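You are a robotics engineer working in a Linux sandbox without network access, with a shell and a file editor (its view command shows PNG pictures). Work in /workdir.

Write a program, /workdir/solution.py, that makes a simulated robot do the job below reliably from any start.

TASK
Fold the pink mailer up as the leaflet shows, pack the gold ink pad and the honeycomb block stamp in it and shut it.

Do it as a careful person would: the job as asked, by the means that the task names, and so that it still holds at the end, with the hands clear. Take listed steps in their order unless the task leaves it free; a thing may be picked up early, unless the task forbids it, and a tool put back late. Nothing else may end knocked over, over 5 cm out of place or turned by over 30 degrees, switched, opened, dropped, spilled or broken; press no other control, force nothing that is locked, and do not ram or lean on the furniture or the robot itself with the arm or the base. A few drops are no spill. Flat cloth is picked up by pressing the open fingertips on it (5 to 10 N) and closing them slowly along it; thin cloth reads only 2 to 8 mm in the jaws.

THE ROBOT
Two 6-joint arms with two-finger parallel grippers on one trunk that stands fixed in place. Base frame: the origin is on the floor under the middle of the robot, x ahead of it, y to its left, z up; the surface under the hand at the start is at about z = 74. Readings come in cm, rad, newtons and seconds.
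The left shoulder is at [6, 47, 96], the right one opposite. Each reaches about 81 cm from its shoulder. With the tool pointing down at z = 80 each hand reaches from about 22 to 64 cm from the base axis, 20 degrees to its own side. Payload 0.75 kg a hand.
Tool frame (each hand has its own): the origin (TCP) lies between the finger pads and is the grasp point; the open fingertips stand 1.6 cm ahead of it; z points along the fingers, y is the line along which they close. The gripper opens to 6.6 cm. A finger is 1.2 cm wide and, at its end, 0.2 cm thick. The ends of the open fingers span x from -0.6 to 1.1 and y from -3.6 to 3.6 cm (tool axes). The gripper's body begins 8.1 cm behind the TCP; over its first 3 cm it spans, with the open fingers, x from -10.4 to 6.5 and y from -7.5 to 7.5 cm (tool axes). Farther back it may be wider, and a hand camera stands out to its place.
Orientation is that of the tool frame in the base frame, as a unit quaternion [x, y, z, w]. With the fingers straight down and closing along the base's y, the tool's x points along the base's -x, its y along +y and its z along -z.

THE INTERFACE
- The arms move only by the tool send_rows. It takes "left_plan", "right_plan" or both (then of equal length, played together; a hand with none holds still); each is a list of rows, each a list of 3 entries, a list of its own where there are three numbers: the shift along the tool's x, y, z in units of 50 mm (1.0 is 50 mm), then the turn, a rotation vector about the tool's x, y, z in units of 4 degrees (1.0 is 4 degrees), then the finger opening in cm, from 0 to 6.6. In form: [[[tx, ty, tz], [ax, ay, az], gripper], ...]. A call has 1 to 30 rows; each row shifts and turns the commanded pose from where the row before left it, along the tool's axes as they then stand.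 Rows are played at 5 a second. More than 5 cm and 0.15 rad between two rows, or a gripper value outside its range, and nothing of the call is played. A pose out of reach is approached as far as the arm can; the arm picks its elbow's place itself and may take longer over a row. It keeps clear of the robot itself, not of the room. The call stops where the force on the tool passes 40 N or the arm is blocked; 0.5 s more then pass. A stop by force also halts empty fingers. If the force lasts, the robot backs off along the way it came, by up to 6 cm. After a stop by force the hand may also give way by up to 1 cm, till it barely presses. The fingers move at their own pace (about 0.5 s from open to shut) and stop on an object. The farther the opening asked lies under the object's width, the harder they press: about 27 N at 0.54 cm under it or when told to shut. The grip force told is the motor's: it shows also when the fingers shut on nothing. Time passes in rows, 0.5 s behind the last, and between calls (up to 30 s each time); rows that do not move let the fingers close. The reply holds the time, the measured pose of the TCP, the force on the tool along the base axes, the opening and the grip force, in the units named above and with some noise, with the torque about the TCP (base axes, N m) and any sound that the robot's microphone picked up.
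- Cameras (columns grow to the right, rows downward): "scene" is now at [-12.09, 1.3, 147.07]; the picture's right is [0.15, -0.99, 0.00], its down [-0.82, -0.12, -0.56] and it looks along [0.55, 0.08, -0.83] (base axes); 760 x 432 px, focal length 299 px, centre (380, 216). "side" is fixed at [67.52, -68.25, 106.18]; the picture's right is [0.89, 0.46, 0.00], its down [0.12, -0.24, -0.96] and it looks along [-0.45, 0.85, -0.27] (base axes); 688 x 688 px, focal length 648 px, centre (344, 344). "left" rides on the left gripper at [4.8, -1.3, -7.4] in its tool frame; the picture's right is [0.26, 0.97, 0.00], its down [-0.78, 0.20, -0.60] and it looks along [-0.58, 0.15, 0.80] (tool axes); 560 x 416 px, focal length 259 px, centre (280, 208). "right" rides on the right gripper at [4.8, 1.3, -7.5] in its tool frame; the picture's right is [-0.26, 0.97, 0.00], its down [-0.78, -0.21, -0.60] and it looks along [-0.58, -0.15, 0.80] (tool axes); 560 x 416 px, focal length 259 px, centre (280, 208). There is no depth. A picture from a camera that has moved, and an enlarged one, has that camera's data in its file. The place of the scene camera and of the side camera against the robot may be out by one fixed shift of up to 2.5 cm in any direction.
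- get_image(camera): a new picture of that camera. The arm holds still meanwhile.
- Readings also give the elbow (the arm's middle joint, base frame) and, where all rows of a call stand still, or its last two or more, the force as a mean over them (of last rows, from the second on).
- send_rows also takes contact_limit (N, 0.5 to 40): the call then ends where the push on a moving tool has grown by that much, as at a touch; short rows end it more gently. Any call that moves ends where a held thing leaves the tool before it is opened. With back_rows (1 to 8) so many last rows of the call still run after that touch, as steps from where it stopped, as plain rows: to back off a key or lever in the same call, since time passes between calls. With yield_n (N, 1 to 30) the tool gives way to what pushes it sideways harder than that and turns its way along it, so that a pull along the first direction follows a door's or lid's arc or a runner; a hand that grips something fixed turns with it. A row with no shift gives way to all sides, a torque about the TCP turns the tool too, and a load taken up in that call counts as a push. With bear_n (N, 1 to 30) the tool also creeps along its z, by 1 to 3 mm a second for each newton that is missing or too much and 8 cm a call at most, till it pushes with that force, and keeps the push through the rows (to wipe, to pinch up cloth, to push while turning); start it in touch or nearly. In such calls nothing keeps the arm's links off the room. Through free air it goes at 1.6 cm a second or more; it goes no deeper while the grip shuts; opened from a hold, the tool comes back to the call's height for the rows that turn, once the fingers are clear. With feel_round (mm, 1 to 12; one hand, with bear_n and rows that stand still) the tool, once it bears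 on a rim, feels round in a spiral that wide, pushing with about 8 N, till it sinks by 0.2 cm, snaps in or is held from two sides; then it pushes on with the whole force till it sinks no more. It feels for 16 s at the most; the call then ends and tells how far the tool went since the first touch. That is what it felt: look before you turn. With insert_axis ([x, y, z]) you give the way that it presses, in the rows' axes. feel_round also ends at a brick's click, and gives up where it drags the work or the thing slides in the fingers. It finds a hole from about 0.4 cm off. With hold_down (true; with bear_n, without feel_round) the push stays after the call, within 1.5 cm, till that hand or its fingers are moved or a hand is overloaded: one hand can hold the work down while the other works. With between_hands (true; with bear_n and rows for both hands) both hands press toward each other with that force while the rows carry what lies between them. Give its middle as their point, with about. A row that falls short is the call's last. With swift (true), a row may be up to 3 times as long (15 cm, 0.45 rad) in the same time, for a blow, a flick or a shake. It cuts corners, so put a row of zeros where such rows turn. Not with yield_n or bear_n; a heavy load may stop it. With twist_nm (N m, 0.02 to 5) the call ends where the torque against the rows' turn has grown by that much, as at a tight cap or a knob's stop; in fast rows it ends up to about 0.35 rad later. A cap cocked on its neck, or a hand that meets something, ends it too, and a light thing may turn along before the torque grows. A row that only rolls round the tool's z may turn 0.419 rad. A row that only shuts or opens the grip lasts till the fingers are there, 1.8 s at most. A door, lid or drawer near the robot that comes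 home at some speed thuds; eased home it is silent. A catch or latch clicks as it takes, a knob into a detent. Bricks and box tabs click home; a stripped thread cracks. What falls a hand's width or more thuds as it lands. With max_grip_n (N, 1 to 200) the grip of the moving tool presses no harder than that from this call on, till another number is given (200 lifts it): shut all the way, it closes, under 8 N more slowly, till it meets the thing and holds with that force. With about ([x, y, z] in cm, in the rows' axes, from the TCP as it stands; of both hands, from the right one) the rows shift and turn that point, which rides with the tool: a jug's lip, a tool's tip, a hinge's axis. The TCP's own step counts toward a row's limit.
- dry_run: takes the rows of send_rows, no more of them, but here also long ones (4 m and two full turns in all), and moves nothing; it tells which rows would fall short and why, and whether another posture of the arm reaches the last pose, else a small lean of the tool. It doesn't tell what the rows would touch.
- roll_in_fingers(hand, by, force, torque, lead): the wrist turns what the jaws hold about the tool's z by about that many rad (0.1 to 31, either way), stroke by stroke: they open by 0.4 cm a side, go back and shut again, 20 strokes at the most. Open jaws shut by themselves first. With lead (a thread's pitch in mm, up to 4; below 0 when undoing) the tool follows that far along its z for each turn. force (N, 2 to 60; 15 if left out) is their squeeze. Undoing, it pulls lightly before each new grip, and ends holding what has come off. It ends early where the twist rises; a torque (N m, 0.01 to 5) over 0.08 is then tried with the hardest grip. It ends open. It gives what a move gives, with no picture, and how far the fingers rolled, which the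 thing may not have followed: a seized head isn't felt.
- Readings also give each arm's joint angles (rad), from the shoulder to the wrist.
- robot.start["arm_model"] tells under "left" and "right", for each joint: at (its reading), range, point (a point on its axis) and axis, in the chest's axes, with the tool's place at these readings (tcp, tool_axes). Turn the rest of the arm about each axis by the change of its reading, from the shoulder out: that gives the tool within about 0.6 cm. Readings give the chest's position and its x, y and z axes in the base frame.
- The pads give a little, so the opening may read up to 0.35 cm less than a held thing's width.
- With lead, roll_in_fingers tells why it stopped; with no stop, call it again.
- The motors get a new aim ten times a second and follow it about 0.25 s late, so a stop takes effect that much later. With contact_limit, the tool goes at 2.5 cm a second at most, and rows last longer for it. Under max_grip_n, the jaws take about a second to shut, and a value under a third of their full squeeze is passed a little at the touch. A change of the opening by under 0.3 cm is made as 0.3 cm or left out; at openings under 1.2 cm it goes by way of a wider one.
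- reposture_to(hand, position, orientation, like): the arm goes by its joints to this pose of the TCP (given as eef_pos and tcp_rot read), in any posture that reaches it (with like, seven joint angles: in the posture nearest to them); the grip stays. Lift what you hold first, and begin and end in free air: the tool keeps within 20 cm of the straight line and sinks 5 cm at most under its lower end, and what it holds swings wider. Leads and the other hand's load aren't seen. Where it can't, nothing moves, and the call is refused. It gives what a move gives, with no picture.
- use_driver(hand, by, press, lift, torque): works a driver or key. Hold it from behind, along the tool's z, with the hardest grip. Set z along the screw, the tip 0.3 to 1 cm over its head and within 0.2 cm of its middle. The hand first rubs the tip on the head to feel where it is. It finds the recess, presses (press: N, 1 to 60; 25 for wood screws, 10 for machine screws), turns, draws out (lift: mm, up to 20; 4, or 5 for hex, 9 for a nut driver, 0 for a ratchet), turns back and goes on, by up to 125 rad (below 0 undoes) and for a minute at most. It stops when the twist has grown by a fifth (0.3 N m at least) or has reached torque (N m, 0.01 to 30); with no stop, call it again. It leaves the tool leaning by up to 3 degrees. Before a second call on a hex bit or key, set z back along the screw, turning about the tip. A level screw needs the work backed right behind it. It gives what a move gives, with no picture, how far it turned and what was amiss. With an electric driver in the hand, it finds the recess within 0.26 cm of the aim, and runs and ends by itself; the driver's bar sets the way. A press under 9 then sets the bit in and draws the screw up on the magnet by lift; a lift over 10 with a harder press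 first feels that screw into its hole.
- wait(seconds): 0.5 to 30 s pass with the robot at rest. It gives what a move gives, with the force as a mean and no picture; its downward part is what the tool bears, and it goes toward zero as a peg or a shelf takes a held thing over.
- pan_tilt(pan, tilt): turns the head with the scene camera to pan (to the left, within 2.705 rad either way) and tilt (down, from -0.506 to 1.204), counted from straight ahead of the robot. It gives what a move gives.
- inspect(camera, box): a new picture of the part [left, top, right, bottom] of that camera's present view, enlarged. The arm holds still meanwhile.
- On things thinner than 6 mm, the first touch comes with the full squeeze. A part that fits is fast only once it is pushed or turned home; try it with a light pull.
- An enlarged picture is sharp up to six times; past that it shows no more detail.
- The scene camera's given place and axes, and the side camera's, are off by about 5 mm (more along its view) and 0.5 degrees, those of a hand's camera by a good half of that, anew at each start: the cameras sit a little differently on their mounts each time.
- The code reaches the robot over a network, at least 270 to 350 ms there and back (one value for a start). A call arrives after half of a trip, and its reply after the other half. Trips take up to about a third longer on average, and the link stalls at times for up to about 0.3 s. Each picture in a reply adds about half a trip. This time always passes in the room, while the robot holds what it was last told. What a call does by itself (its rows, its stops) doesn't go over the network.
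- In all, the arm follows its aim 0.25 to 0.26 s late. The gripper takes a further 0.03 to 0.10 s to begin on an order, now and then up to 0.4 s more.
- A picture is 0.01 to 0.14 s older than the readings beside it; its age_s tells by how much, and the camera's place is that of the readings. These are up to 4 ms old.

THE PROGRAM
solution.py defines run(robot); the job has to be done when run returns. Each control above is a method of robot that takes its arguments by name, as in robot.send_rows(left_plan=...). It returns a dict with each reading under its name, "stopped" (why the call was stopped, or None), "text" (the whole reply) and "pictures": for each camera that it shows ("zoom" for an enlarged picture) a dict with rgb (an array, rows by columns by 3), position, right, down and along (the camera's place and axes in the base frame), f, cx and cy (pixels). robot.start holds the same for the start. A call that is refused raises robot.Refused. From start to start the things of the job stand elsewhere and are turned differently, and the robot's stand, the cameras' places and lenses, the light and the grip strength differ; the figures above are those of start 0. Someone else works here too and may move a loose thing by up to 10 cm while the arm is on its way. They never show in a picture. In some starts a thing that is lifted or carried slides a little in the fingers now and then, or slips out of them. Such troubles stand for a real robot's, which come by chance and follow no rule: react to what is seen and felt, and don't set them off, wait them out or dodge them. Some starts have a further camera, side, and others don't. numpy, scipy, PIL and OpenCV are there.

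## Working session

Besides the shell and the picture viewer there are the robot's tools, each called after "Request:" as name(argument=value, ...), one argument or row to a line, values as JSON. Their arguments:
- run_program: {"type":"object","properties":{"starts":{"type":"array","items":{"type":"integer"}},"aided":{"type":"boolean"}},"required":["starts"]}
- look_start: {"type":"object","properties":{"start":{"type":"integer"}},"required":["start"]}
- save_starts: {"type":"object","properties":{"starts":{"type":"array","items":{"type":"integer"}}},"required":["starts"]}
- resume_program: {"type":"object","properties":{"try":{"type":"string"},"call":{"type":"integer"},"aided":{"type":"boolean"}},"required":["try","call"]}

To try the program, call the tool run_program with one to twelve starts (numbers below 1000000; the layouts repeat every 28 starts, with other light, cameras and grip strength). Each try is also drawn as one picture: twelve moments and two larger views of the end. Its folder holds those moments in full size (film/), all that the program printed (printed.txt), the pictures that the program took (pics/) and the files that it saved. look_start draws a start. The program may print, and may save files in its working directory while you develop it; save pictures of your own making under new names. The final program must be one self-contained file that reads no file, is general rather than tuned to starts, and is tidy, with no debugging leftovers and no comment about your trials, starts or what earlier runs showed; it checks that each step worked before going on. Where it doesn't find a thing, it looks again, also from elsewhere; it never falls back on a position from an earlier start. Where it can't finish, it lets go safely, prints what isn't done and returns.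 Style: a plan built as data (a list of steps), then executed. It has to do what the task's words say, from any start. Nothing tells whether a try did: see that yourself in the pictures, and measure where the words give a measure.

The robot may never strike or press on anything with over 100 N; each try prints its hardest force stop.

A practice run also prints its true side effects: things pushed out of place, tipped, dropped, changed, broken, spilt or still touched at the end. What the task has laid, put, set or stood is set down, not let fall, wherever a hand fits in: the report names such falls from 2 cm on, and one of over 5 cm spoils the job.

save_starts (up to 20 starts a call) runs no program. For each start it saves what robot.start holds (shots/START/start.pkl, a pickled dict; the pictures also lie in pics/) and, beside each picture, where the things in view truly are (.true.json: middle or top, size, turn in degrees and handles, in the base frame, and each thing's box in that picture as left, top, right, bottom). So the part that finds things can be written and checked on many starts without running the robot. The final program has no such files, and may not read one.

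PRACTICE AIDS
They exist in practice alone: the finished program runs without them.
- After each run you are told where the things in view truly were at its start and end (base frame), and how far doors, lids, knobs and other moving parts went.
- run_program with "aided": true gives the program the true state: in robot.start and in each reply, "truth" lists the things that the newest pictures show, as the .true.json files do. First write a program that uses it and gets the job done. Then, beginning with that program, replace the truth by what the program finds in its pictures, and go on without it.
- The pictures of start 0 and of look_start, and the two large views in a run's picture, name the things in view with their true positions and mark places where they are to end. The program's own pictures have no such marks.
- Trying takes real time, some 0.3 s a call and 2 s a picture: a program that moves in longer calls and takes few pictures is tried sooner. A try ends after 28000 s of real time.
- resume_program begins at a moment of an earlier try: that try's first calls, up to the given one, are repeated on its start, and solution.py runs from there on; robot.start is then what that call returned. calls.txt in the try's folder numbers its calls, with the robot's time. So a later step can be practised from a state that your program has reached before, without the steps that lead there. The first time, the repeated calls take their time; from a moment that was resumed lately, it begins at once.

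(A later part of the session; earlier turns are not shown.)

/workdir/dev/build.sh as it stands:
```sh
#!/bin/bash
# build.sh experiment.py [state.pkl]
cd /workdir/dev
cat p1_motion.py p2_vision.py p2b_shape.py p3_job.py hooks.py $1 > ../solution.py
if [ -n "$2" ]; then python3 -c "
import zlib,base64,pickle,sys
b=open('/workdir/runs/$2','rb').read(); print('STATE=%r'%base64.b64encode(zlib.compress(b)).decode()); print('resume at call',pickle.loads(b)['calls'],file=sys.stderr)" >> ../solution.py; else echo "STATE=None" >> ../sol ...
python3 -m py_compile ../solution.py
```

View /workdir/dev/m1.png

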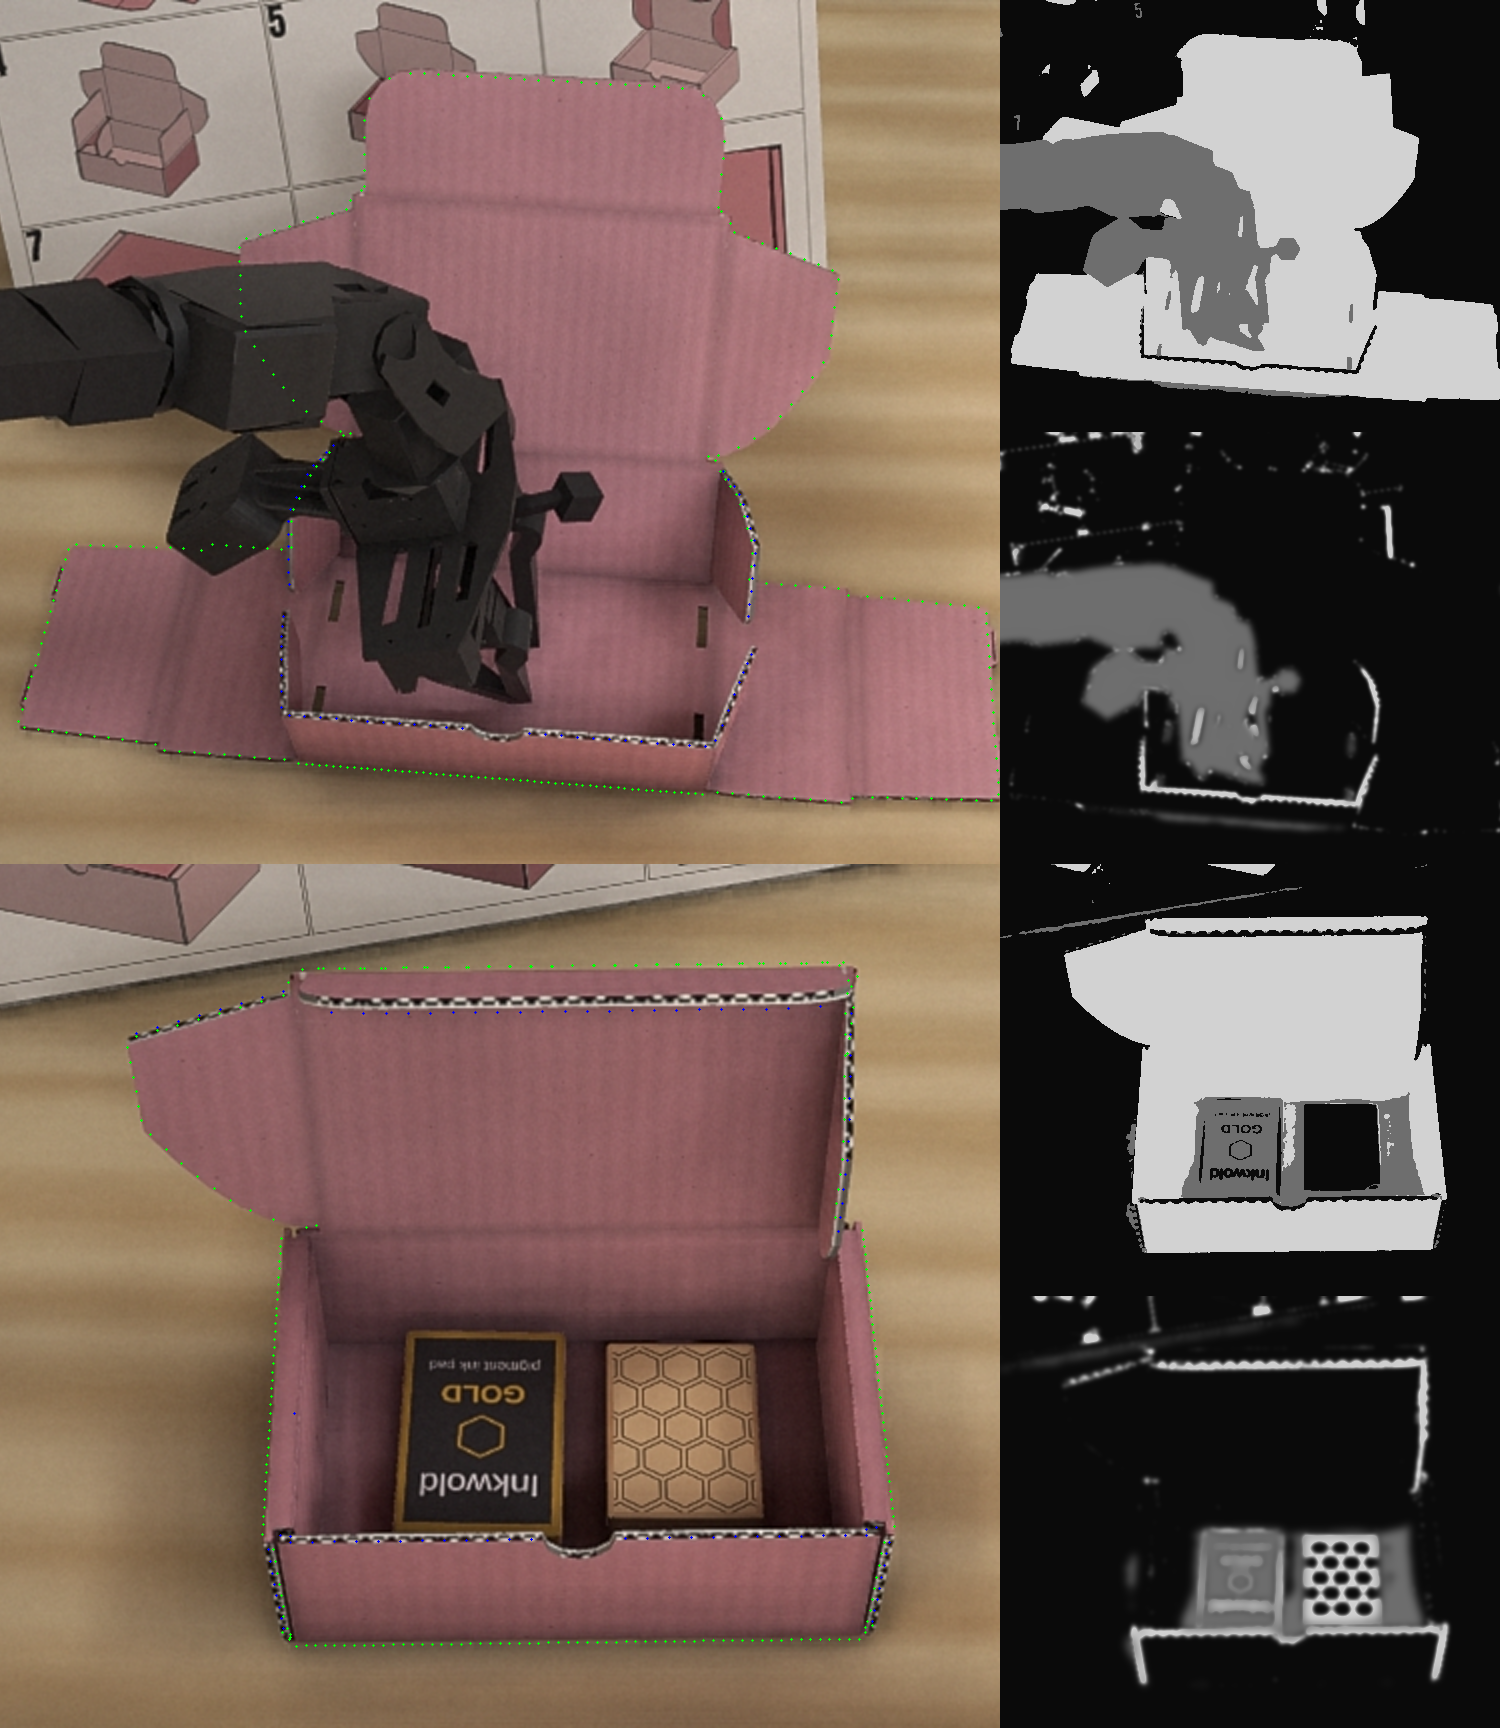

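```bash
cd /workdir/dev; wc -l p1_motion.py p2_vision.py p2b_shape.py p3_job.py hooks.py x11.py build.sh; cat p1_motion.py
```

```text
  266 p1_motion.py
  256 p2_vision.py
  136 p2b_shape.py
  415 p3_job.py
  115 hooks.py
   60 x11.py
    8 build.sh
 1256 total
import re
from collections import namedtuple

import cv2
import numpy as np
from scipy.ndimage import map_coordinates
from scipy.optimize import least_squares, minimize
from scipy.spatial.transform import Rotation

TABLE = 74.0                    # height of the table top (all lengths in cm)
TIP = 1.6                       # fingertips ahead of the TCP
OPEN = 6.6                      # widest opening of a gripper
UP = np.array([0.0, 0.0, 1.0])
JOINTS = [0, 1, 3, 4, 5, 6]     # the six moving joints among the seven that are read
JOINT_LAG = np.radians([0.28, 0.45, 0.5, 0.4, 0.3, 0.4])        # how far friction holds a joint back
JOINT_STIFFNESS = np.array([160.0, 260.0, 180.0, 40.0, 40.0, 15.0])  # N m per rad


class Failed(Exception):
    """A step did not get its result."""


# ---------------------------------------------------------------- geometry

def turn(vector):
    """Rotation matrix of a rotation vector (rad)."""
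    return cv2.Rodrigues(np.asarray(vector, float))[0]


def turn_vector(matrix):
    return Rotation.from_matrix(matrix).as_rotvec()


def about(axis, degrees):
    return turn(np.eye(3)["xyz".index(axis)] * np.radians(degrees))


def polar(radius, degrees):
    return radius * np.cos(np.radians(degrees)), radius * np.sin(np.radians(degrees))


def pointing(azimuth, tilt, roll=0.0):
    """Tool axes with the fingers leaning from straight down toward an azimuth; at roll 0 they close level."""
    return about("z", azimuth) @ about("y", 180 - tilt) @ about("z", roll)


class Frame(namedtuple("Frame", "x y yaw")):
    """A place on the table: origin and turn (degrees) in the base frame."""

    @property
    def axes(self):
        return about("z", self.yaw)

    def world(self, points):
        return np.asarray(points, float) @ self.axes.T + [self.x, self.y, TABLE]

    def local(self, points):
        return (np.asarray(points, float) - [self.x, self.y, TABLE]) @ self.axes


# Where a hand is to be: TCP, tool axes, opening, and the force (N) that it is to put on what it touches.
Goal = namedtuple("Goal", "position axes opening push")


def goal(frame, point, axes, opening=0.0, finger=0, push=(0, 0, 0)):
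    """The goal that puts a fingertip (-1, +1, or 0 for midway between the two) on a point of a frame."""
    axes = frame.axes @ axes
    return Goal(frame.world(point) - axes @ [0, finger * opening / 2, TIP], axes, opening,
                frame.axes @ np.asarray(push, float))


# ---------------------------------------------------------------- arms

class Arm:
    """One arm's kinematics. True joint angles are the read ones plus `offset`."""

    def __init__(self, name, start):
        model = start["arm_model"][name]
        chest = np.array(start["chest position"])
        self.name = name
        self.side = 1 if name == "right" else -1
        self.rest = np.array(model["at"])[JOINTS]
        self.limits = np.array(model["range"])[JOINTS] + [0.06, -0.06]
        self.points = np.array(model["point"])[JOINTS] + chest
        self.joint_axes = np.array([a / np.linalg.norm(a) for a in np.array(model["axis"])[JOINTS]])
        self.tcp = np.array(model["tcp"]) + chest
        self.tool = Rotation.from_matrix(np.array(model["tool_axes"]).T).as_matrix()
        self.offset = np.zeros(6)
        self.mount = np.zeros(6)
        self.read(start)
        self.opening = float(np.clip(self.width, 0, OPEN))
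        self.restart()

    def read(self, reply):
        self.angles = np.array(reply[self.name + "_joint angles"])[JOINTS]
        self.reading = (np.array(reply[self.name + "_eef_pos"], float),
                        Rotation.from_quat(reply[self.name + "_tcp_rot"]).as_matrix())
        self.width = reply[self.name + "_gripper_width"]
        self.force = np.array(reply[self.name + "_wrist_force"])

    def restart(self):
        """Go on from where the arm is, as the robot does after a stop."""
        self.command = self.reading
        self.target = self.angles + self.offset
        self.lead = np.zeros(6)
        self.push = np.zeros(3)

    def forward(self, angles):
        """TCP, tool axes and Jacobian."""
        axes, shift, points, lines = np.eye(3), np.zeros(3), [], []
        for point, axis, change in zip(self.points, self.joint_axes, angles - self.rest):
            points.append(axes @ point + shift)
            lines.append(axes @ axis)
            step = turn(lines[-1] * change)
            axes, shift = step @ axes, step @ (shift - points[-1]) + points[-1]
        tcp, lines = axes @ self.tcp + shift, np.array(lines)
        return tcp, axes @ self.tool, np.vstack([np.cross(lines, tcp - points).T, lines.T])

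    def inverse(self, position, axes, angles):
        """Joint angles near the given ones for a pose, and by how much (cm) they miss it."""
        weight = np.array([1, 1, 1, 12, 12, 12])
        for _ in range(80):
            tcp, tool, jacobian = self.forward(angles)
            error = np.r_[position - tcp, turn_vector(axes @ tool.T)] * weight
            if np.linalg.norm(error) < 0.01:
                break
            jacobian = jacobian * weight[:, None]
            step = np.linalg.solve(jacobian.T @ jacobian + 0.2 * np.eye(6), jacobian.T @ error)
            angles = np.clip(angles + step * min(1, 0.3 / np.abs(step).max()), *self.limits.T)
        return angles, np.linalg.norm(error)

    def posture(self, aim):
        """Joint angles for a goal with the wrist bent the usual way, or None if it is out of reach."""
        heading = np.arctan2(*(aim.position - self.points[0])[1::-1]) * self.joint_axes[0, 2]
        for roll in (0, -2, 2):
            angles, miss = self.inverse(aim.position, aim.axes, np.array([heading, 0.4, 1.6, 0, 1.0, roll]))
            if miss < 0.05 and angles[4] > 0:
                return angles
        return None

    def pose(self):
        """The true TCP and tool axes."""
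        return self.forward(self.angles + self.offset)[:2]

    def fingertip(self, finger=0):
        position, axes = self.pose()
        return position + axes @ [0, finger * self.width / 2, TIP]

    def aim(self):
        """The goal that the hand was last given."""
        return Goal(*self.forward(self.target)[:2], self.opening, self.push)

    def row(self, angles, opening, push):
        """The row that leads to true joint angles, allowing for joint friction and for a push."""
        change = angles - self.target
        self.lead = np.clip(self.lead + 3 * change, -JOINT_LAG, JOINT_LAG)
        self.target, self.opening, self.push = angles, opening, push
        give = self.forward(angles)[2][:3].T @ push / 100 / JOINT_STIFFNESS
        position, axes, _ = self.forward(angles - self.offset + self.lead + give)
        shift = self.command[1].T @ (position - self.command[0])
        rotation = turn_vector(self.command[1].T @ axes)
        shift *= min(1, 4.9 / max(np.linalg.norm(shift), 1e-9))
        rotation *= min(1, 0.148 / max(np.linalg.norm(rotation), 1e-9))
        self.command = (self.command[0] + self.command[1] @ shift, self.command[1] @ turn(rotation))
        return [(shift / 5).tolist(), (np.degrees(rotation) / 4).tolist(), float(np.clip(opening, 0, OPEN))]


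class Rig:
    """Moves the arms through goals."""

    def __init__(self, robot):
        self.robot = robot
        self.left, self.right = Arm("left", robot.start), Arm("right", robot.start)
        self.arms = (self.left, self.right)
        self.heard = ""

    def arm(self, side):
        return self.right if side > 0 else self.left

    def take(self, reply):
        for arm in self.arms:
            arm.read(reply)
        self.heard += reply["text"]
        return reply

    def play(self, tracks, carrying=False, **options):
        """Play lists of (joint angles, opening, push), one list per arm, all of one length.

        After a stop the rest is played with lighter pushes; the third stop ends it."""
        done, stops, length = 0, 0, len(next(iter(tracks.values())))
        tracks = {arm: tracks.get(arm, [(arm.target, arm.opening, arm.push)] * length) for arm in self.arms}
        ease = 1.0
        while done < length:
            before = {arm: dict(vars(arm)) for arm in tracks}
            plans = {arm.name + "_plan": [arm.row(angles, opening, ease * push)
                                          for angles, opening, push in track[done:done + 30]]
                     for arm, track in tracks.items()}
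            forecast = self.robot.dry_run(**plans)["text"]
            if "short" in forecast or "every row is in reach" not in forecast:
                for arm in tracks:
                    vars(arm).update(before[arm])
                raise Failed(forecast)
            stop = self.take(self.robot.send_rows(**plans, **options))["stopped"]
            if not stop:
                done += 30
                continue
            for arm in tracks:
                arm.restart()
            stops += 1
            row = re.search(r"row (\d+)", stop)
            if carrying or stops > 2 or not row:
                raise Failed(stop)
            done += int(row.group(1)) - 1
            ease *= 1 if "left the tool" in stop else 0.6

    def move(self, paths, speed=8.0, **options):
        """Take each hand along straight lines through its goals, in step with the other (speed in cm/s)."""
        last = {arm: arm.aim() for arm in paths}
        angles = {arm: arm.target for arm in paths}
        tracks = {arm: [] for arm in paths}
        for index in range(max(map(len, paths.values()))):
            aims = {arm: path[min(index, len(path) - 1)] for arm, path in paths.items()}
            turns = {arm: turn_vector(last[arm].axes.T @ aims[arm].axes) for arm in paths}
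            rows = int(np.ceil(max(max(np.linalg.norm(aims[arm].position - last[arm].position) * 5 / speed,
                                       np.linalg.norm(turns[arm]) / 0.11,
                                       np.linalg.norm(aims[arm].push - last[arm].push) / 5,
                                       abs(aims[arm].opening - last[arm].opening) * 2 / speed, 1)
                                   for arm in paths) - 0.01))
            for arm in paths:
                a, b = last[arm], aims[arm]
                for part in np.arange(1, rows + 1) / rows:
                    angles[arm], miss = arm.inverse(a.position + part * (b.position - a.position),
                                                    a.axes @ turn(part * turns[arm]), angles[arm])
                    if miss > 0.3:
                        raise Failed(f"the {arm.name} hand cannot reach {np.round(b.position)}")
                    tracks[arm].append((angles[arm], a.opening + part * (b.opening - a.opening),
                                        a.push + part * (b.push - a.push)))
            last = aims
        self.play(tracks, **options)

    def follow(self, paths, speed):
        """Like move, but goal by goal, each time making up for what a hand missed at the last."""
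        trims = {arm: np.zeros(3) for arm in paths}
        for aims in zip(*paths.values()):
            self.move({arm: [aim._replace(position=aim.position + trims[arm])] for arm, aim in zip(paths, aims)}, speed)
            for arm, aim in zip(paths, aims):
                miss = (aim.position - arm.pose()[0]) * [1, 1, aim.push[2] > -5]
                trims[arm] = np.clip(trims[arm] + 0.7 * miss, -1.5, 1.5)

    def swing(self, aims):
        """Take hands through free air to their goals, joint by joint."""
        ends = {arm: arm.posture(aim) for arm, aim in aims.items()}
        rows = 1
        for arm, end in ends.items():
            if end is None:
                raise Failed(f"the {arm.name} hand cannot reach {np.round(aims[arm].position)}")
            for part in np.linspace(0, 1, 5):
                rate = arm.forward(arm.target + part * (end - arm.target))[2] @ (end - arm.target)
                rows = max(rows, np.linalg.norm(rate[:3]) / 3.5, np.linalg.norm(rate[3:]) / 0.12,
                           np.abs(end - arm.target).max() / 0.15)
        parts = np.linspace(0, 1, int(np.ceil(rows)) + 1)[1:]
        self.play({arm: [(arm.target + part * (end - arm.target), aims[arm].opening, np.zeros(3)) for part in parts]
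                   for arm, end in ends.items()})

    def pause(self, seconds=0.5):
        self.take(self.robot.wait(seconds=seconds))
```

```bash
cd /workdir/dev; cat p2_vision.py p2b_shape.py
```

```text
# ---------------------------------------------------------------- the mailer's shape
# Its frame: origin under the middle of the bottom panel, x toward the right side wall, y toward the lid.

CARD = 0.3
HALF_LENGTH, HALF_WIDTH, HEIGHT = 9.32, 5.9, 6.1      # between creases
EAR_X, EAR_END = 9.0, 14.4
TOP_X, INNER_X, SIDE_END = 15.43, 16.11, 21.97
WING_X, WING_END = 8.2, 13.35
LID_Y, TUCK_Y, TUCK_END = 12.0, 23.46, 28.75


def mirrored(half):
    """A polygon from its right half."""
    return np.array(list(half) + [(-x, y) for x, y in half[::-1] if x], float)


FRONT_EDGE = [(0, -10.87), (0.54, -11.01), (0.94, -11.41), (1.08, -11.95), (EAR_X, -11.95)]
EAR_EDGE = [(EAR_X, 6.1), (14.1, 6.15), (EAR_END, 6.45), (EAR_END, 10.25), (12.0, 11.55), (EAR_X, 11.8)]
WING_EDGE = [(WING_X, 12.25), (9.35, 12.6), (10.75, 13.5), (12.15, 15.25), (WING_END, 17.3), (WING_END, 21.1),
             (WING_X, 22.9)]
TUCK_EDGE = [(7.75, TUCK_Y), (7.75, 27.0), (7.3, 28.2), (6.1, TUCK_END)]
SIDE_EDGE = [(15.42, 6.02), (15.42, 5.67), (16.1, 5.67), (SIDE_END, 5.38)]
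OUTLINE = mirrored(FRONT_EDGE + [(x, -y) for x, y in EAR_EDGE[:0:-1]] + [(x, -y) for x, y in SIDE_EDGE]
                   + SIDE_EDGE[::-1] + EAR_EDGE[1:] + WING_EDGE + [(WING_X, TUCK_Y)] + TUCK_EDGE)
SLOTS = [np.array([(-0.22, -1.22), (-0.22, 1.22), (0.22, 1.22), (0.22, -1.22)]) + (x, y)
         for x in (-8.68, 8.68) for y in (-3.12, 3.12)]


def flap_table():
    """For each flap: its parent, a point of its crease, the crease's direction, and its outline when flat."""
    def band(half, near, far):
        return [(-half, near), (half, near), (half, far), (-half, far)]

    table = {"back": (None, (0, HALF_WIDTH), (1, 0), band(EAR_X, HALF_WIDTH, LID_Y)),
             "front": (None, (0, -HALF_WIDTH), (-1, 0), mirrored(FRONT_EDGE + [(EAR_X, -HALF_WIDTH)])),
             "lid": ("back", (0, LID_Y), (1, 0), band(WING_X, LID_Y, TUCK_Y)),
             "tuck": ("lid", (0, TUCK_Y), (1, 0), mirrored(TUCK_EDGE))}
    for side in (-1, 1):
        for name, parent, x, outline in [
                ("back ear", "back", EAR_X, EAR_EDGE),
                ("front ear", "front", EAR_X, [(x, -y) for x, y in EAR_EDGE]),
                ("wing", "lid", WING_X, WING_EDGE),
                ("outer", None, HALF_LENGTH, [point[::-1] for point in band(6.02, HALF_LENGTH, TOP_X)]),
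                ("top", ("outer", side), TOP_X, [point[::-1] for point in band(5.67, TOP_X, INNER_X)]),
                ("inner", ("top", side), INNER_X, [(INNER_X, -5.67), (SIDE_END, -5.38), (SIDE_END, 5.38),
                                                   (INNER_X, 5.67)])]:
            table[name, side] = (parent, (side * x, 0), (0, -side), np.array(outline) * (side, 1))
    return table


FLAPS = flap_table()
BOTTOM = np.array([(-1, -1), (1, -1), (1, 1), (-1, 1)]) * (HALF_LENGTH, HALF_WIDTH)


def hinged(folds):
    """For each flap the turn and shift that take it from flat to its place, with creases folded by these degrees."""
    places = {None: (np.eye(3), np.zeros(3))}
    for name, (parent, point, direction, _) in FLAPS.items():
        axes, shift = places[parent]
        point = np.r_[point, CARD / 2]
        rotation = turn(np.r_[direction, 0] * np.radians(folds.get(name, 0)))
        places[name] = (axes @ rotation, axes @ (point - rotation @ point) + shift)
    return places


def panels(folds):
    """The corners of every panel (None: the bottom) in the mailer's frame."""
    return {name: lifted(FLAPS[name][3] if name else BOTTOM, CARD / 2) @ axes.T + shift
            for name, (axes, shift) in hinged(folds).items()}


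def rim_points(polygons, spacing):
    """Points along anticlockwise polygons, and the outward direction at each."""
    points, outward = [], []
    for polygon in polygons:
        for a, b in zip(polygon, np.roll(polygon, -1, 0)):
            length = np.linalg.norm(b - a)
            count = int((length - 0.2) / spacing)
            for part in (np.arange(count) + 0.5) / max(count, 1):
                points.append(a + part * (b - a))
                outward.append(np.array([b[1] - a[1], a[0] - b[0]]) / length)
    return np.array(points), np.array(outward)


def lifted(points, height):
    return np.c_[points, np.full(len(points), height)]


RIM, RIM_OUTWARD = rim_points([OUTLINE] + SLOTS, 0.4)
FIELD = np.mgrid[-26:26:0.9, -16:33:0.9].reshape(2, -1).T
FIELD_DEPTH = np.array([cv2.pointPolygonTest(OUTLINE.astype(np.float32), tuple(p), True) for p in FIELD])
FIELD, FIELD_SIDE = FIELD[np.abs(FIELD_DEPTH) < 4], np.sign(FIELD_DEPTH[np.abs(FIELD_DEPTH) < 4])


# ---------------------------------------------------------------- pictures

class Camera(namedtuple("Camera", "position axes f centre")):
    """A pinhole camera; the columns of `axes` are the picture's right, down and along."""

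    @classmethod
    def of(cls, picture):
        axes = np.array([picture["right"], picture["down"], picture["along"]], float).T
        return cls(np.array(picture["position"], float), axes, picture["f"], np.array([picture["cx"], picture["cy"]]))

    def project(self, points):
        local = (points - self.position) @ self.axes
        return self.centre + self.f * local[..., :2] / np.maximum(local[..., 2:], 1e-3)

    def on_level(self, pixels, height):
        """The points at a height that show at these pixels."""
        rays = (np.asarray(pixels, float) - self.centre) / self.f @ self.axes[:, :2].T + self.axes[:, 2]
        return self.position + rays * (height - self.position[2]) / rays[..., 2:]

    def moved(self, change, pivot):
        """Shifted by change[:3] and turned by change[3:] about a pivot."""
        rotation = turn(change[3:])
        return self._replace(position=rotation @ (self.position - pivot) + pivot + change[:3],
                             axes=rotation @ self.axes)


class Colours:
    """Where a picture shows pink card and where the wooden table."""

    def __init__(self, rgb):
        self.rgb = rgb
        smooth = cv2.GaussianBlur(rgb.astype(np.float32), (0, 0), 0.8) + 4
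        red, blue = np.log(smooth[..., 0] / smooth[..., 1]), np.log(smooth[..., 2] / smooth[..., 1])
        self.light = smooth.mean(-1)
        self.pink = (red + blue > 0.2) & (red > 0.18) & (self.light > 45)
        self.wood = (red + blue < 0.05) & (red - blue > 0.25) & (self.light > 40)
        self.pinkness = smooth @ np.float32([1, -2, 1])
        self.table_light = np.median(self.light[self.wood]) if self.wood.any() else 120

    def within(self, pixels, margin):
        return ((pixels > margin) & (pixels < np.array(self.rgb.shape[1::-1]) - margin)).all(-1)


def sample(image, pixels):
    return map_coordinates(image.astype(np.float32, copy=False), [pixels[..., 1] - 0.5, pixels[..., 0] - 0.5], order=1)


# Points of the blank's rim (its frame), where each was seen, and the direction across the rim in the picture.
Sighting = namedtuple("Sighting", "points pixels across")


def sight_rim(colours, camera, frame, reach):
    """Find the flat blank's rim within `reach` pixels of where the camera should show it."""
    def shown(points):
        return camera.project(frame.world(lifted(points, CARD)))

    expected = shown(RIM)
    along = shown(RIM + 0.05 * RIM_OUTWARD[:, ::-1] * [-1, 1]) - expected
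    across = along[:, ::-1] * [1, -1] / (np.linalg.norm(along, axis=1)[:, None] + 1e-9)
    across *= np.sign((across * (shown(RIM + 0.05 * RIM_OUTWARD) - expected)).sum(1))[:, None]
    steps = np.arange(-reach - 5, reach + 5.01, 0.5)
    lines = expected[:, None] + across[:, None] * steps[:, None]
    pink, wood, level = (sample(image, lines) for image in (colours.pink, colours.wood, colours.pinkness))
    found = np.full(len(RIM), np.nan)
    for i in np.flatnonzero(colours.within(expected, 4)):
        ends = [j for j in np.flatnonzero((pink[i, :-1] >= 0.5) & (pink[i, 1:] < 0.5))
                if 8 <= j < len(steps) - 10 and pink[i, j - 4:j].min() > 0.5 and wood[i, j + 1:j + 16].max() > 0.5]
        if ends:
            j = min(ends, key=lambda end: abs(steps[end]))
            half = (level[i, j - 7:j - 3].mean() + level[i, j + 3:j + 7].mean()) / 2
            for k in range(j - 5, j + 5):
                if level[i, k] >= half > level[i, k + 1]:
                    found[i] = steps[k] + 0.5 * (level[i, k] - half) / (level[i, k] - level[i, k + 1])
                    break
    seen = ~np.isnan(found)
    return Sighting(lifted(RIM[seen], CARD), expected[seen] + across[seen] * found[seen, None], across[seen])


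def misfit(sighting, camera, frame):
    return ((camera.project(frame.world(sighting.points)) - sighting.pixels) * sighting.across).sum(1)


def match_blank(colours, camera, frame, pivot, doubt):
    """The sighting of the flat blank by a camera whose place is in doubt by so much (3 shifts, 3 turns)."""
    votes = cv2.GaussianBlur(colours.pink.astype(np.float32) - colours.wood, (0, 0), 2)
    field = frame.world(lifted(FIELD, CARD))

    def conflict(guess):
        pixels = camera.moved(guess * doubt, pivot).project(field)
        agreement = sample(votes, pixels) * FIELD_SIDE
        return np.maximum(-agreement, 0).sum() - 0.03 * np.maximum(agreement, 0).sum() + 0.5 * guess @ guess

    guesses = sorted(np.random.default_rng(0).normal(size=(200, 6)), key=conflict)[:2] + [np.zeros(6)]
    guess = min((minimize(conflict, g, method="Powell", options={"xtol": 0.02, "ftol": 1e-3}) for g in guesses),
                key=lambda result: result.fun).x
    for reach in (14, 8, 4, 3):
        sighting = sight_rim(colours, camera.moved(guess * doubt, pivot), frame, reach)
        if len(sighting.points) < 60:
            return None
        fit = least_squares(lambda g: np.r_[misfit(sighting, camera.moved(g * doubt, pivot), frame), 0.3 * g],
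                            guess, loss="soft_l1" if reach > 4 else "cauchy", f_scale=max(0.5, reach / 6))
        guess = fit.x
    return sighting if np.median(np.abs(fit.fun[:-6])) < 0.8 else None


def search_blank(colours, camera):
    """Roughly where the flat blank lies, with its lid away from the robot, or None."""
    cells = np.mgrid[-5:95:0.5, -60:60:0.5].transpose(1, 2, 0)
    pixels = camera.project(np.concatenate([cells, np.full(cells.shape[:2] + (1,), TABLE)], -1))
    votes = sample(colours.pink.astype(np.float32) - colours.wood, pixels)
    best = (0, None)
    for yaw in np.arange(-165, -14, 3):
        shape = np.zeros((130, 130), np.float32)
        corners = (OUTLINE @ about("z", yaw)[:2, :2].T * 2 + 65)[:, ::-1]
        cv2.fillPoly(shape, [np.round(corners).astype(np.int32)], 1)
        scores = cv2.matchTemplate(votes, 2 * shape - cv2.dilate(shape, np.ones((9, 9))), cv2.TM_CCORR)
        row, column = np.unravel_index(scores.argmax(), scores.shape)
        if scores.max() / shape.sum() > best[0]:
            best = (scores.max() / shape.sum(), Frame(*cells[row + 65, column + 65], yaw))
    return best[1] if best[0] > 0.6 else None


# ---------------------------------------------------------------- calibration

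# A picture of the flat blank: by which arm's camera (None: the scene camera), at which joint readings, the camera
# as it was told, what it showed, and the number of the place where the blank lay.
View = namedtuple("View", "arm angles camera sighting place")


def hand_camera(arm, angles, told, offset, mount):
    """Where a hand's camera truly is."""
    read_tcp, read_axes, _ = arm.forward(angles)
    tcp, axes, _ = arm.forward(angles + offset)
    return told._replace(position=tcp + axes @ (read_axes.T @ (told.position - read_tcp) + mount[:3]),
                         axes=axes @ turn(mount[3:]) @ read_axes.T @ told.axes)


def calibrate(arms, views, places):
    """Set the arms' joint offsets and camera mounts; give the scene camera's error and the blank's places."""
    doubt = np.r_[np.tile(np.r_[np.radians([1.5, 0.7, 0.7, 3, 2, 3]), [0.3] * 3, [0.005] * 3], 2),
                  [1.5] * 3, [0.009] * 3, np.tile([3, 3, 5], len(places))]

    def unpack(guess):
        values = guess * doubt
        return (dict(zip(arms, values[:24].reshape(2, 2, 6))), values[24:30],
                [Frame(*(change + place)) for change, place in zip(values[30:].reshape(-1, 3), places)])

    def misfits(guess):
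        errors, scene, frames = unpack(guess)
        cameras = [hand_camera(v.arm, v.angles, v.camera, *errors[v.arm]) if v.arm
                   else v.camera.moved(scene, v.camera.position) for v in views]
        return np.concatenate([misfit(v.sighting, camera, frames[v.place])[::2] for v, camera in zip(views, cameras)]
                              + [1.5 * guess])

    fit = least_squares(misfits, np.zeros(len(doubt)), loss="soft_l1", max_nfev=25, ftol=1e-4)
    errors, scene, frames = unpack(fit.x)
    for arm in arms:
        arm.target = arm.target + errors[arm][0] - arm.offset
        arm.offset, arm.mount = errors[arm]
    return scene, frames, np.median(np.abs(fit.fun))


# ---------------------------------------------------------------- the folded mailer in a picture

PANELS = [None] + list(FLAPS)
GRID = 0.05                       # cell size of the map of the flat blank
GRID_CORNER = np.array([-25.0, -15.0])


def panel_tables():
    """A map of the flat blank with each panel's number, and points along the panels' rims."""
    numbers = np.full((1000, 1000), 255, np.uint8)
    rims = []
    for number, name in enumerate(PANELS):
        polygon = FLAPS[name][3] if name else BOTTOM
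        if cv2.contourArea(np.float32(polygon), True) < 0:
            polygon = polygon[::-1]
        cv2.fillPoly(numbers, [np.int32(np.round((polygon - GRID_CORNER) / GRID))[:, ::-1]], number)
        points, outward = rim_points([polygon], 0.6)
        cut = np.ones(len(points), bool)
        for flap, (parent, point, direction, _) in FLAPS.items():
            if name in (flap, parent):
                cut &= np.abs((points - point) @ direction[::-1]) > 0.01
        rims.append((np.full(len(points), number), lifted(points, CARD / 2), lifted(outward, 0), cut))
    return (numbers, *map(np.concatenate, zip(*rims)))


PANEL_MAP, EDGE_PANEL, EDGE_POINT, EDGE_OUTWARD, EDGE_CUT = panel_tables()

# The panels' rims that a camera should see: points of the outline against the room with the way out across it in
# the picture, and points of cut edges that show in front of other panels; all with weights.
Edges = namedtuple("Edges", "outline across outline_weight cuts cut_weight")


def visible_edges(camera, frame, folds, reach):
    """The edges of a mailer with these folds; `reach` is how many pixels to either side have to be clear."""
    axes, shifts = map(np.array, zip(*hinged(folds).values()))
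    eye, view = frame.local(camera.position), frame.axes.T @ camera.axes
    eyes = np.einsum("pij,pi->pj", axes, eye - shifts).astype(np.float32)

    def depths(rays):
        """How far along each ray each panel is met (infinite where it is not)."""
        rays = np.float32(rays) @ np.float32(axes)
        far = (CARD / 2 - eyes[:, 2:]) / (rays[..., 2] + 1e-9)
        cells = np.clip((eyes[:, None, :2] + far[..., None] * rays[..., :2] - GRID_CORNER) / GRID, 0, 999).astype(int)
        return np.where(PANEL_MAP[cells[..., 0], cells[..., 1]] == np.arange(len(PANELS))[:, None], far, np.inf)

    turns = axes[EDGE_PANEL]
    points = np.einsum("nij,nj->ni", turns, EDGE_POINT) + shifts[EDGE_PANEL]
    outward, normal = np.einsum("nij,nj->ni", turns, EDGE_OUTWARD), turns[:, :, 2]
    rays = points - eye
    distance = np.linalg.norm(rays, axis=1)
    rays /= distance[:, None]
    seen = depths(rays).min(0) > distance - 0.12
    points, outward, normal, rays, cut = (values[seen] for values in (points, outward, normal, rays, EDGE_CUT))
    across = np.cross(np.cross(normal, outward), rays)
    length = np.linalg.norm(across, axis=1)
    across *= (np.sign((across * outward).sum(1)) / (length + 1e-9))[:, None]
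    step = across * max(reach / camera.f, 0.003)
    inner, outer = (np.isfinite(depths(rays + way * step)).any(0) for way in (-1, 1))
    surface = np.where(cut[:, None], -np.sign((normal * rays).sum(1))[:, None] * normal, across) * CARD / 2
    facing = -(outward * rays).sum(1)
    on_outline, dashed = inner & ~outer, cut & (facing > 0.3) & (points[:, 2] > 0.5)
    return Edges((points + surface)[on_outline], (across @ view[:, :2])[on_outline],
                 (length * np.where(cut, 1, 0.5))[on_outline], points[dashed], (length * np.minimum(1.5 * facing, 1))[dashed])


class Shape:
    """Fits the mailer's place and folds to a scene picture."""

    def __init__(self, colours, camera):
        self.camera = camera
        self.scale = camera.f / 900                 # pixels to a millimetre at the mailer, about
        self.votes = np.float32(colours.pink) - (~colours.pink & (colours.light > 0.55 * colours.table_light))
        size = 2 * int(2.5 * self.scale) + 3
        green = np.log(colours.rgb[..., 1:].min(-1).astype(np.float32) + 20)
        lines = cv2.morphologyEx(green, cv2.MORPH_TOPHAT, cv2.getStructuringElement(cv2.MORPH_ELLIPSE, (size, size)))
        dashes = cv2.GaussianBlur(np.clip(lines * 4 - 0.4, 0, 1), (0, 0), 1.5 * self.scale)
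        self.dashes = (np.minimum(5 * dashes, 2) - 1) * cv2.GaussianBlur(np.abs(self.votes), (0, 0), 3 * self.scale)
        self.blurred = {}

    def agreement(self, edges, frame, blur):
        """How well edges at a place agree with the picture, blurred by so many millimetres."""
        reach = blur * self.scale
        if blur not in self.blurred:
            self.blurred[blur] = cv2.GaussianBlur(self.votes, (0, 0), reach)
        pixels = self.camera.project(frame.world(edges.outline))
        inside, outside = (sample(self.blurred[blur], pixels + way * reach * edges.across) for way in (-1, 1))
        total = np.minimum(inside, -outside) @ edges.outline_weight
        if blur < 4:
            total += 0.7 * sample(self.dashes, self.camera.project(frame.world(edges.cuts))) @ edges.cut_weight
        return total

    def score(self, frame, folds, blur):
        return self.agreement(visible_edges(self.camera, frame, folds, blur * self.scale), frame, blur)

    def place(self, frame, folds, blurs):
        """The best place near a given one."""
        for blur in blurs:
            edges = visible_edges(self.camera, frame, folds, blur * self.scale)
            simplex = frame + np.vstack([np.zeros(3), np.diag([0.1, 0.1, 0.4])]) * blur
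            frame = Frame(*minimize(lambda place: -self.agreement(edges, Frame(*place), blur), frame, method="Nelder-Mead",
                                    options={"initial_simplex": simplex, "xatol": 0.02, "fatol": 0.1}).x)
        return frame

    def best(self, frame, folds, choices, blur, doubt=np.inf):
        """The best of several changes to the folds; with a doubt (degrees), large changes count against."""
        def merit(choice):
            return (self.score(frame, {**folds, **choice}, blur)
                    - sum((angle - folds[name]) ** 2 for name, angle in choice.items()) / doubt ** 2)

        return {**folds, **max(choices, key=merit)}

    def fit(self, frame, folds, unknown, loose):
        """The place, the folds and the quality of the fit. Unknown folds may have any angle, loose ones a near one."""
        frame = self.place(frame, folds, (10, 5))
        for blur in (3, 1.5):
            for name in unknown:
                folds = self.best(frame, folds, fold_choices(name), 3)
            for name in loose:
                folds = self.best(frame, folds, [{name: folds[name] + blur * step} for step in range(-4, 5)], blur, 6)
            frame = self.place(frame, folds, (blur,))
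        edges = visible_edges(self.camera, frame, folds, 2 * self.scale)
        return frame, folds, self.agreement(edges, frame, 2) / (edges.outline_weight.sum() + 1)


def fold_choices(name):
    """The angles that a flap may rest at; an outer wall stands for its whole side."""
    if name[0] == "outer":
        return [{name: outer, ("top", name[1]): top, ("inner", name[1]): inner} for outer in range(0, 91, 6)
                for top, inner in ((0, 0), (15, 3), (30, 15), (45, 45), (55, 55))] + [locked_side(name[1])]
    return [{name: angle} for angle in range(0, 115, 3)]


def locked_side(side):
    return {("outer", side): 90, ("top", side): 81, ("inner", side): 99}
```

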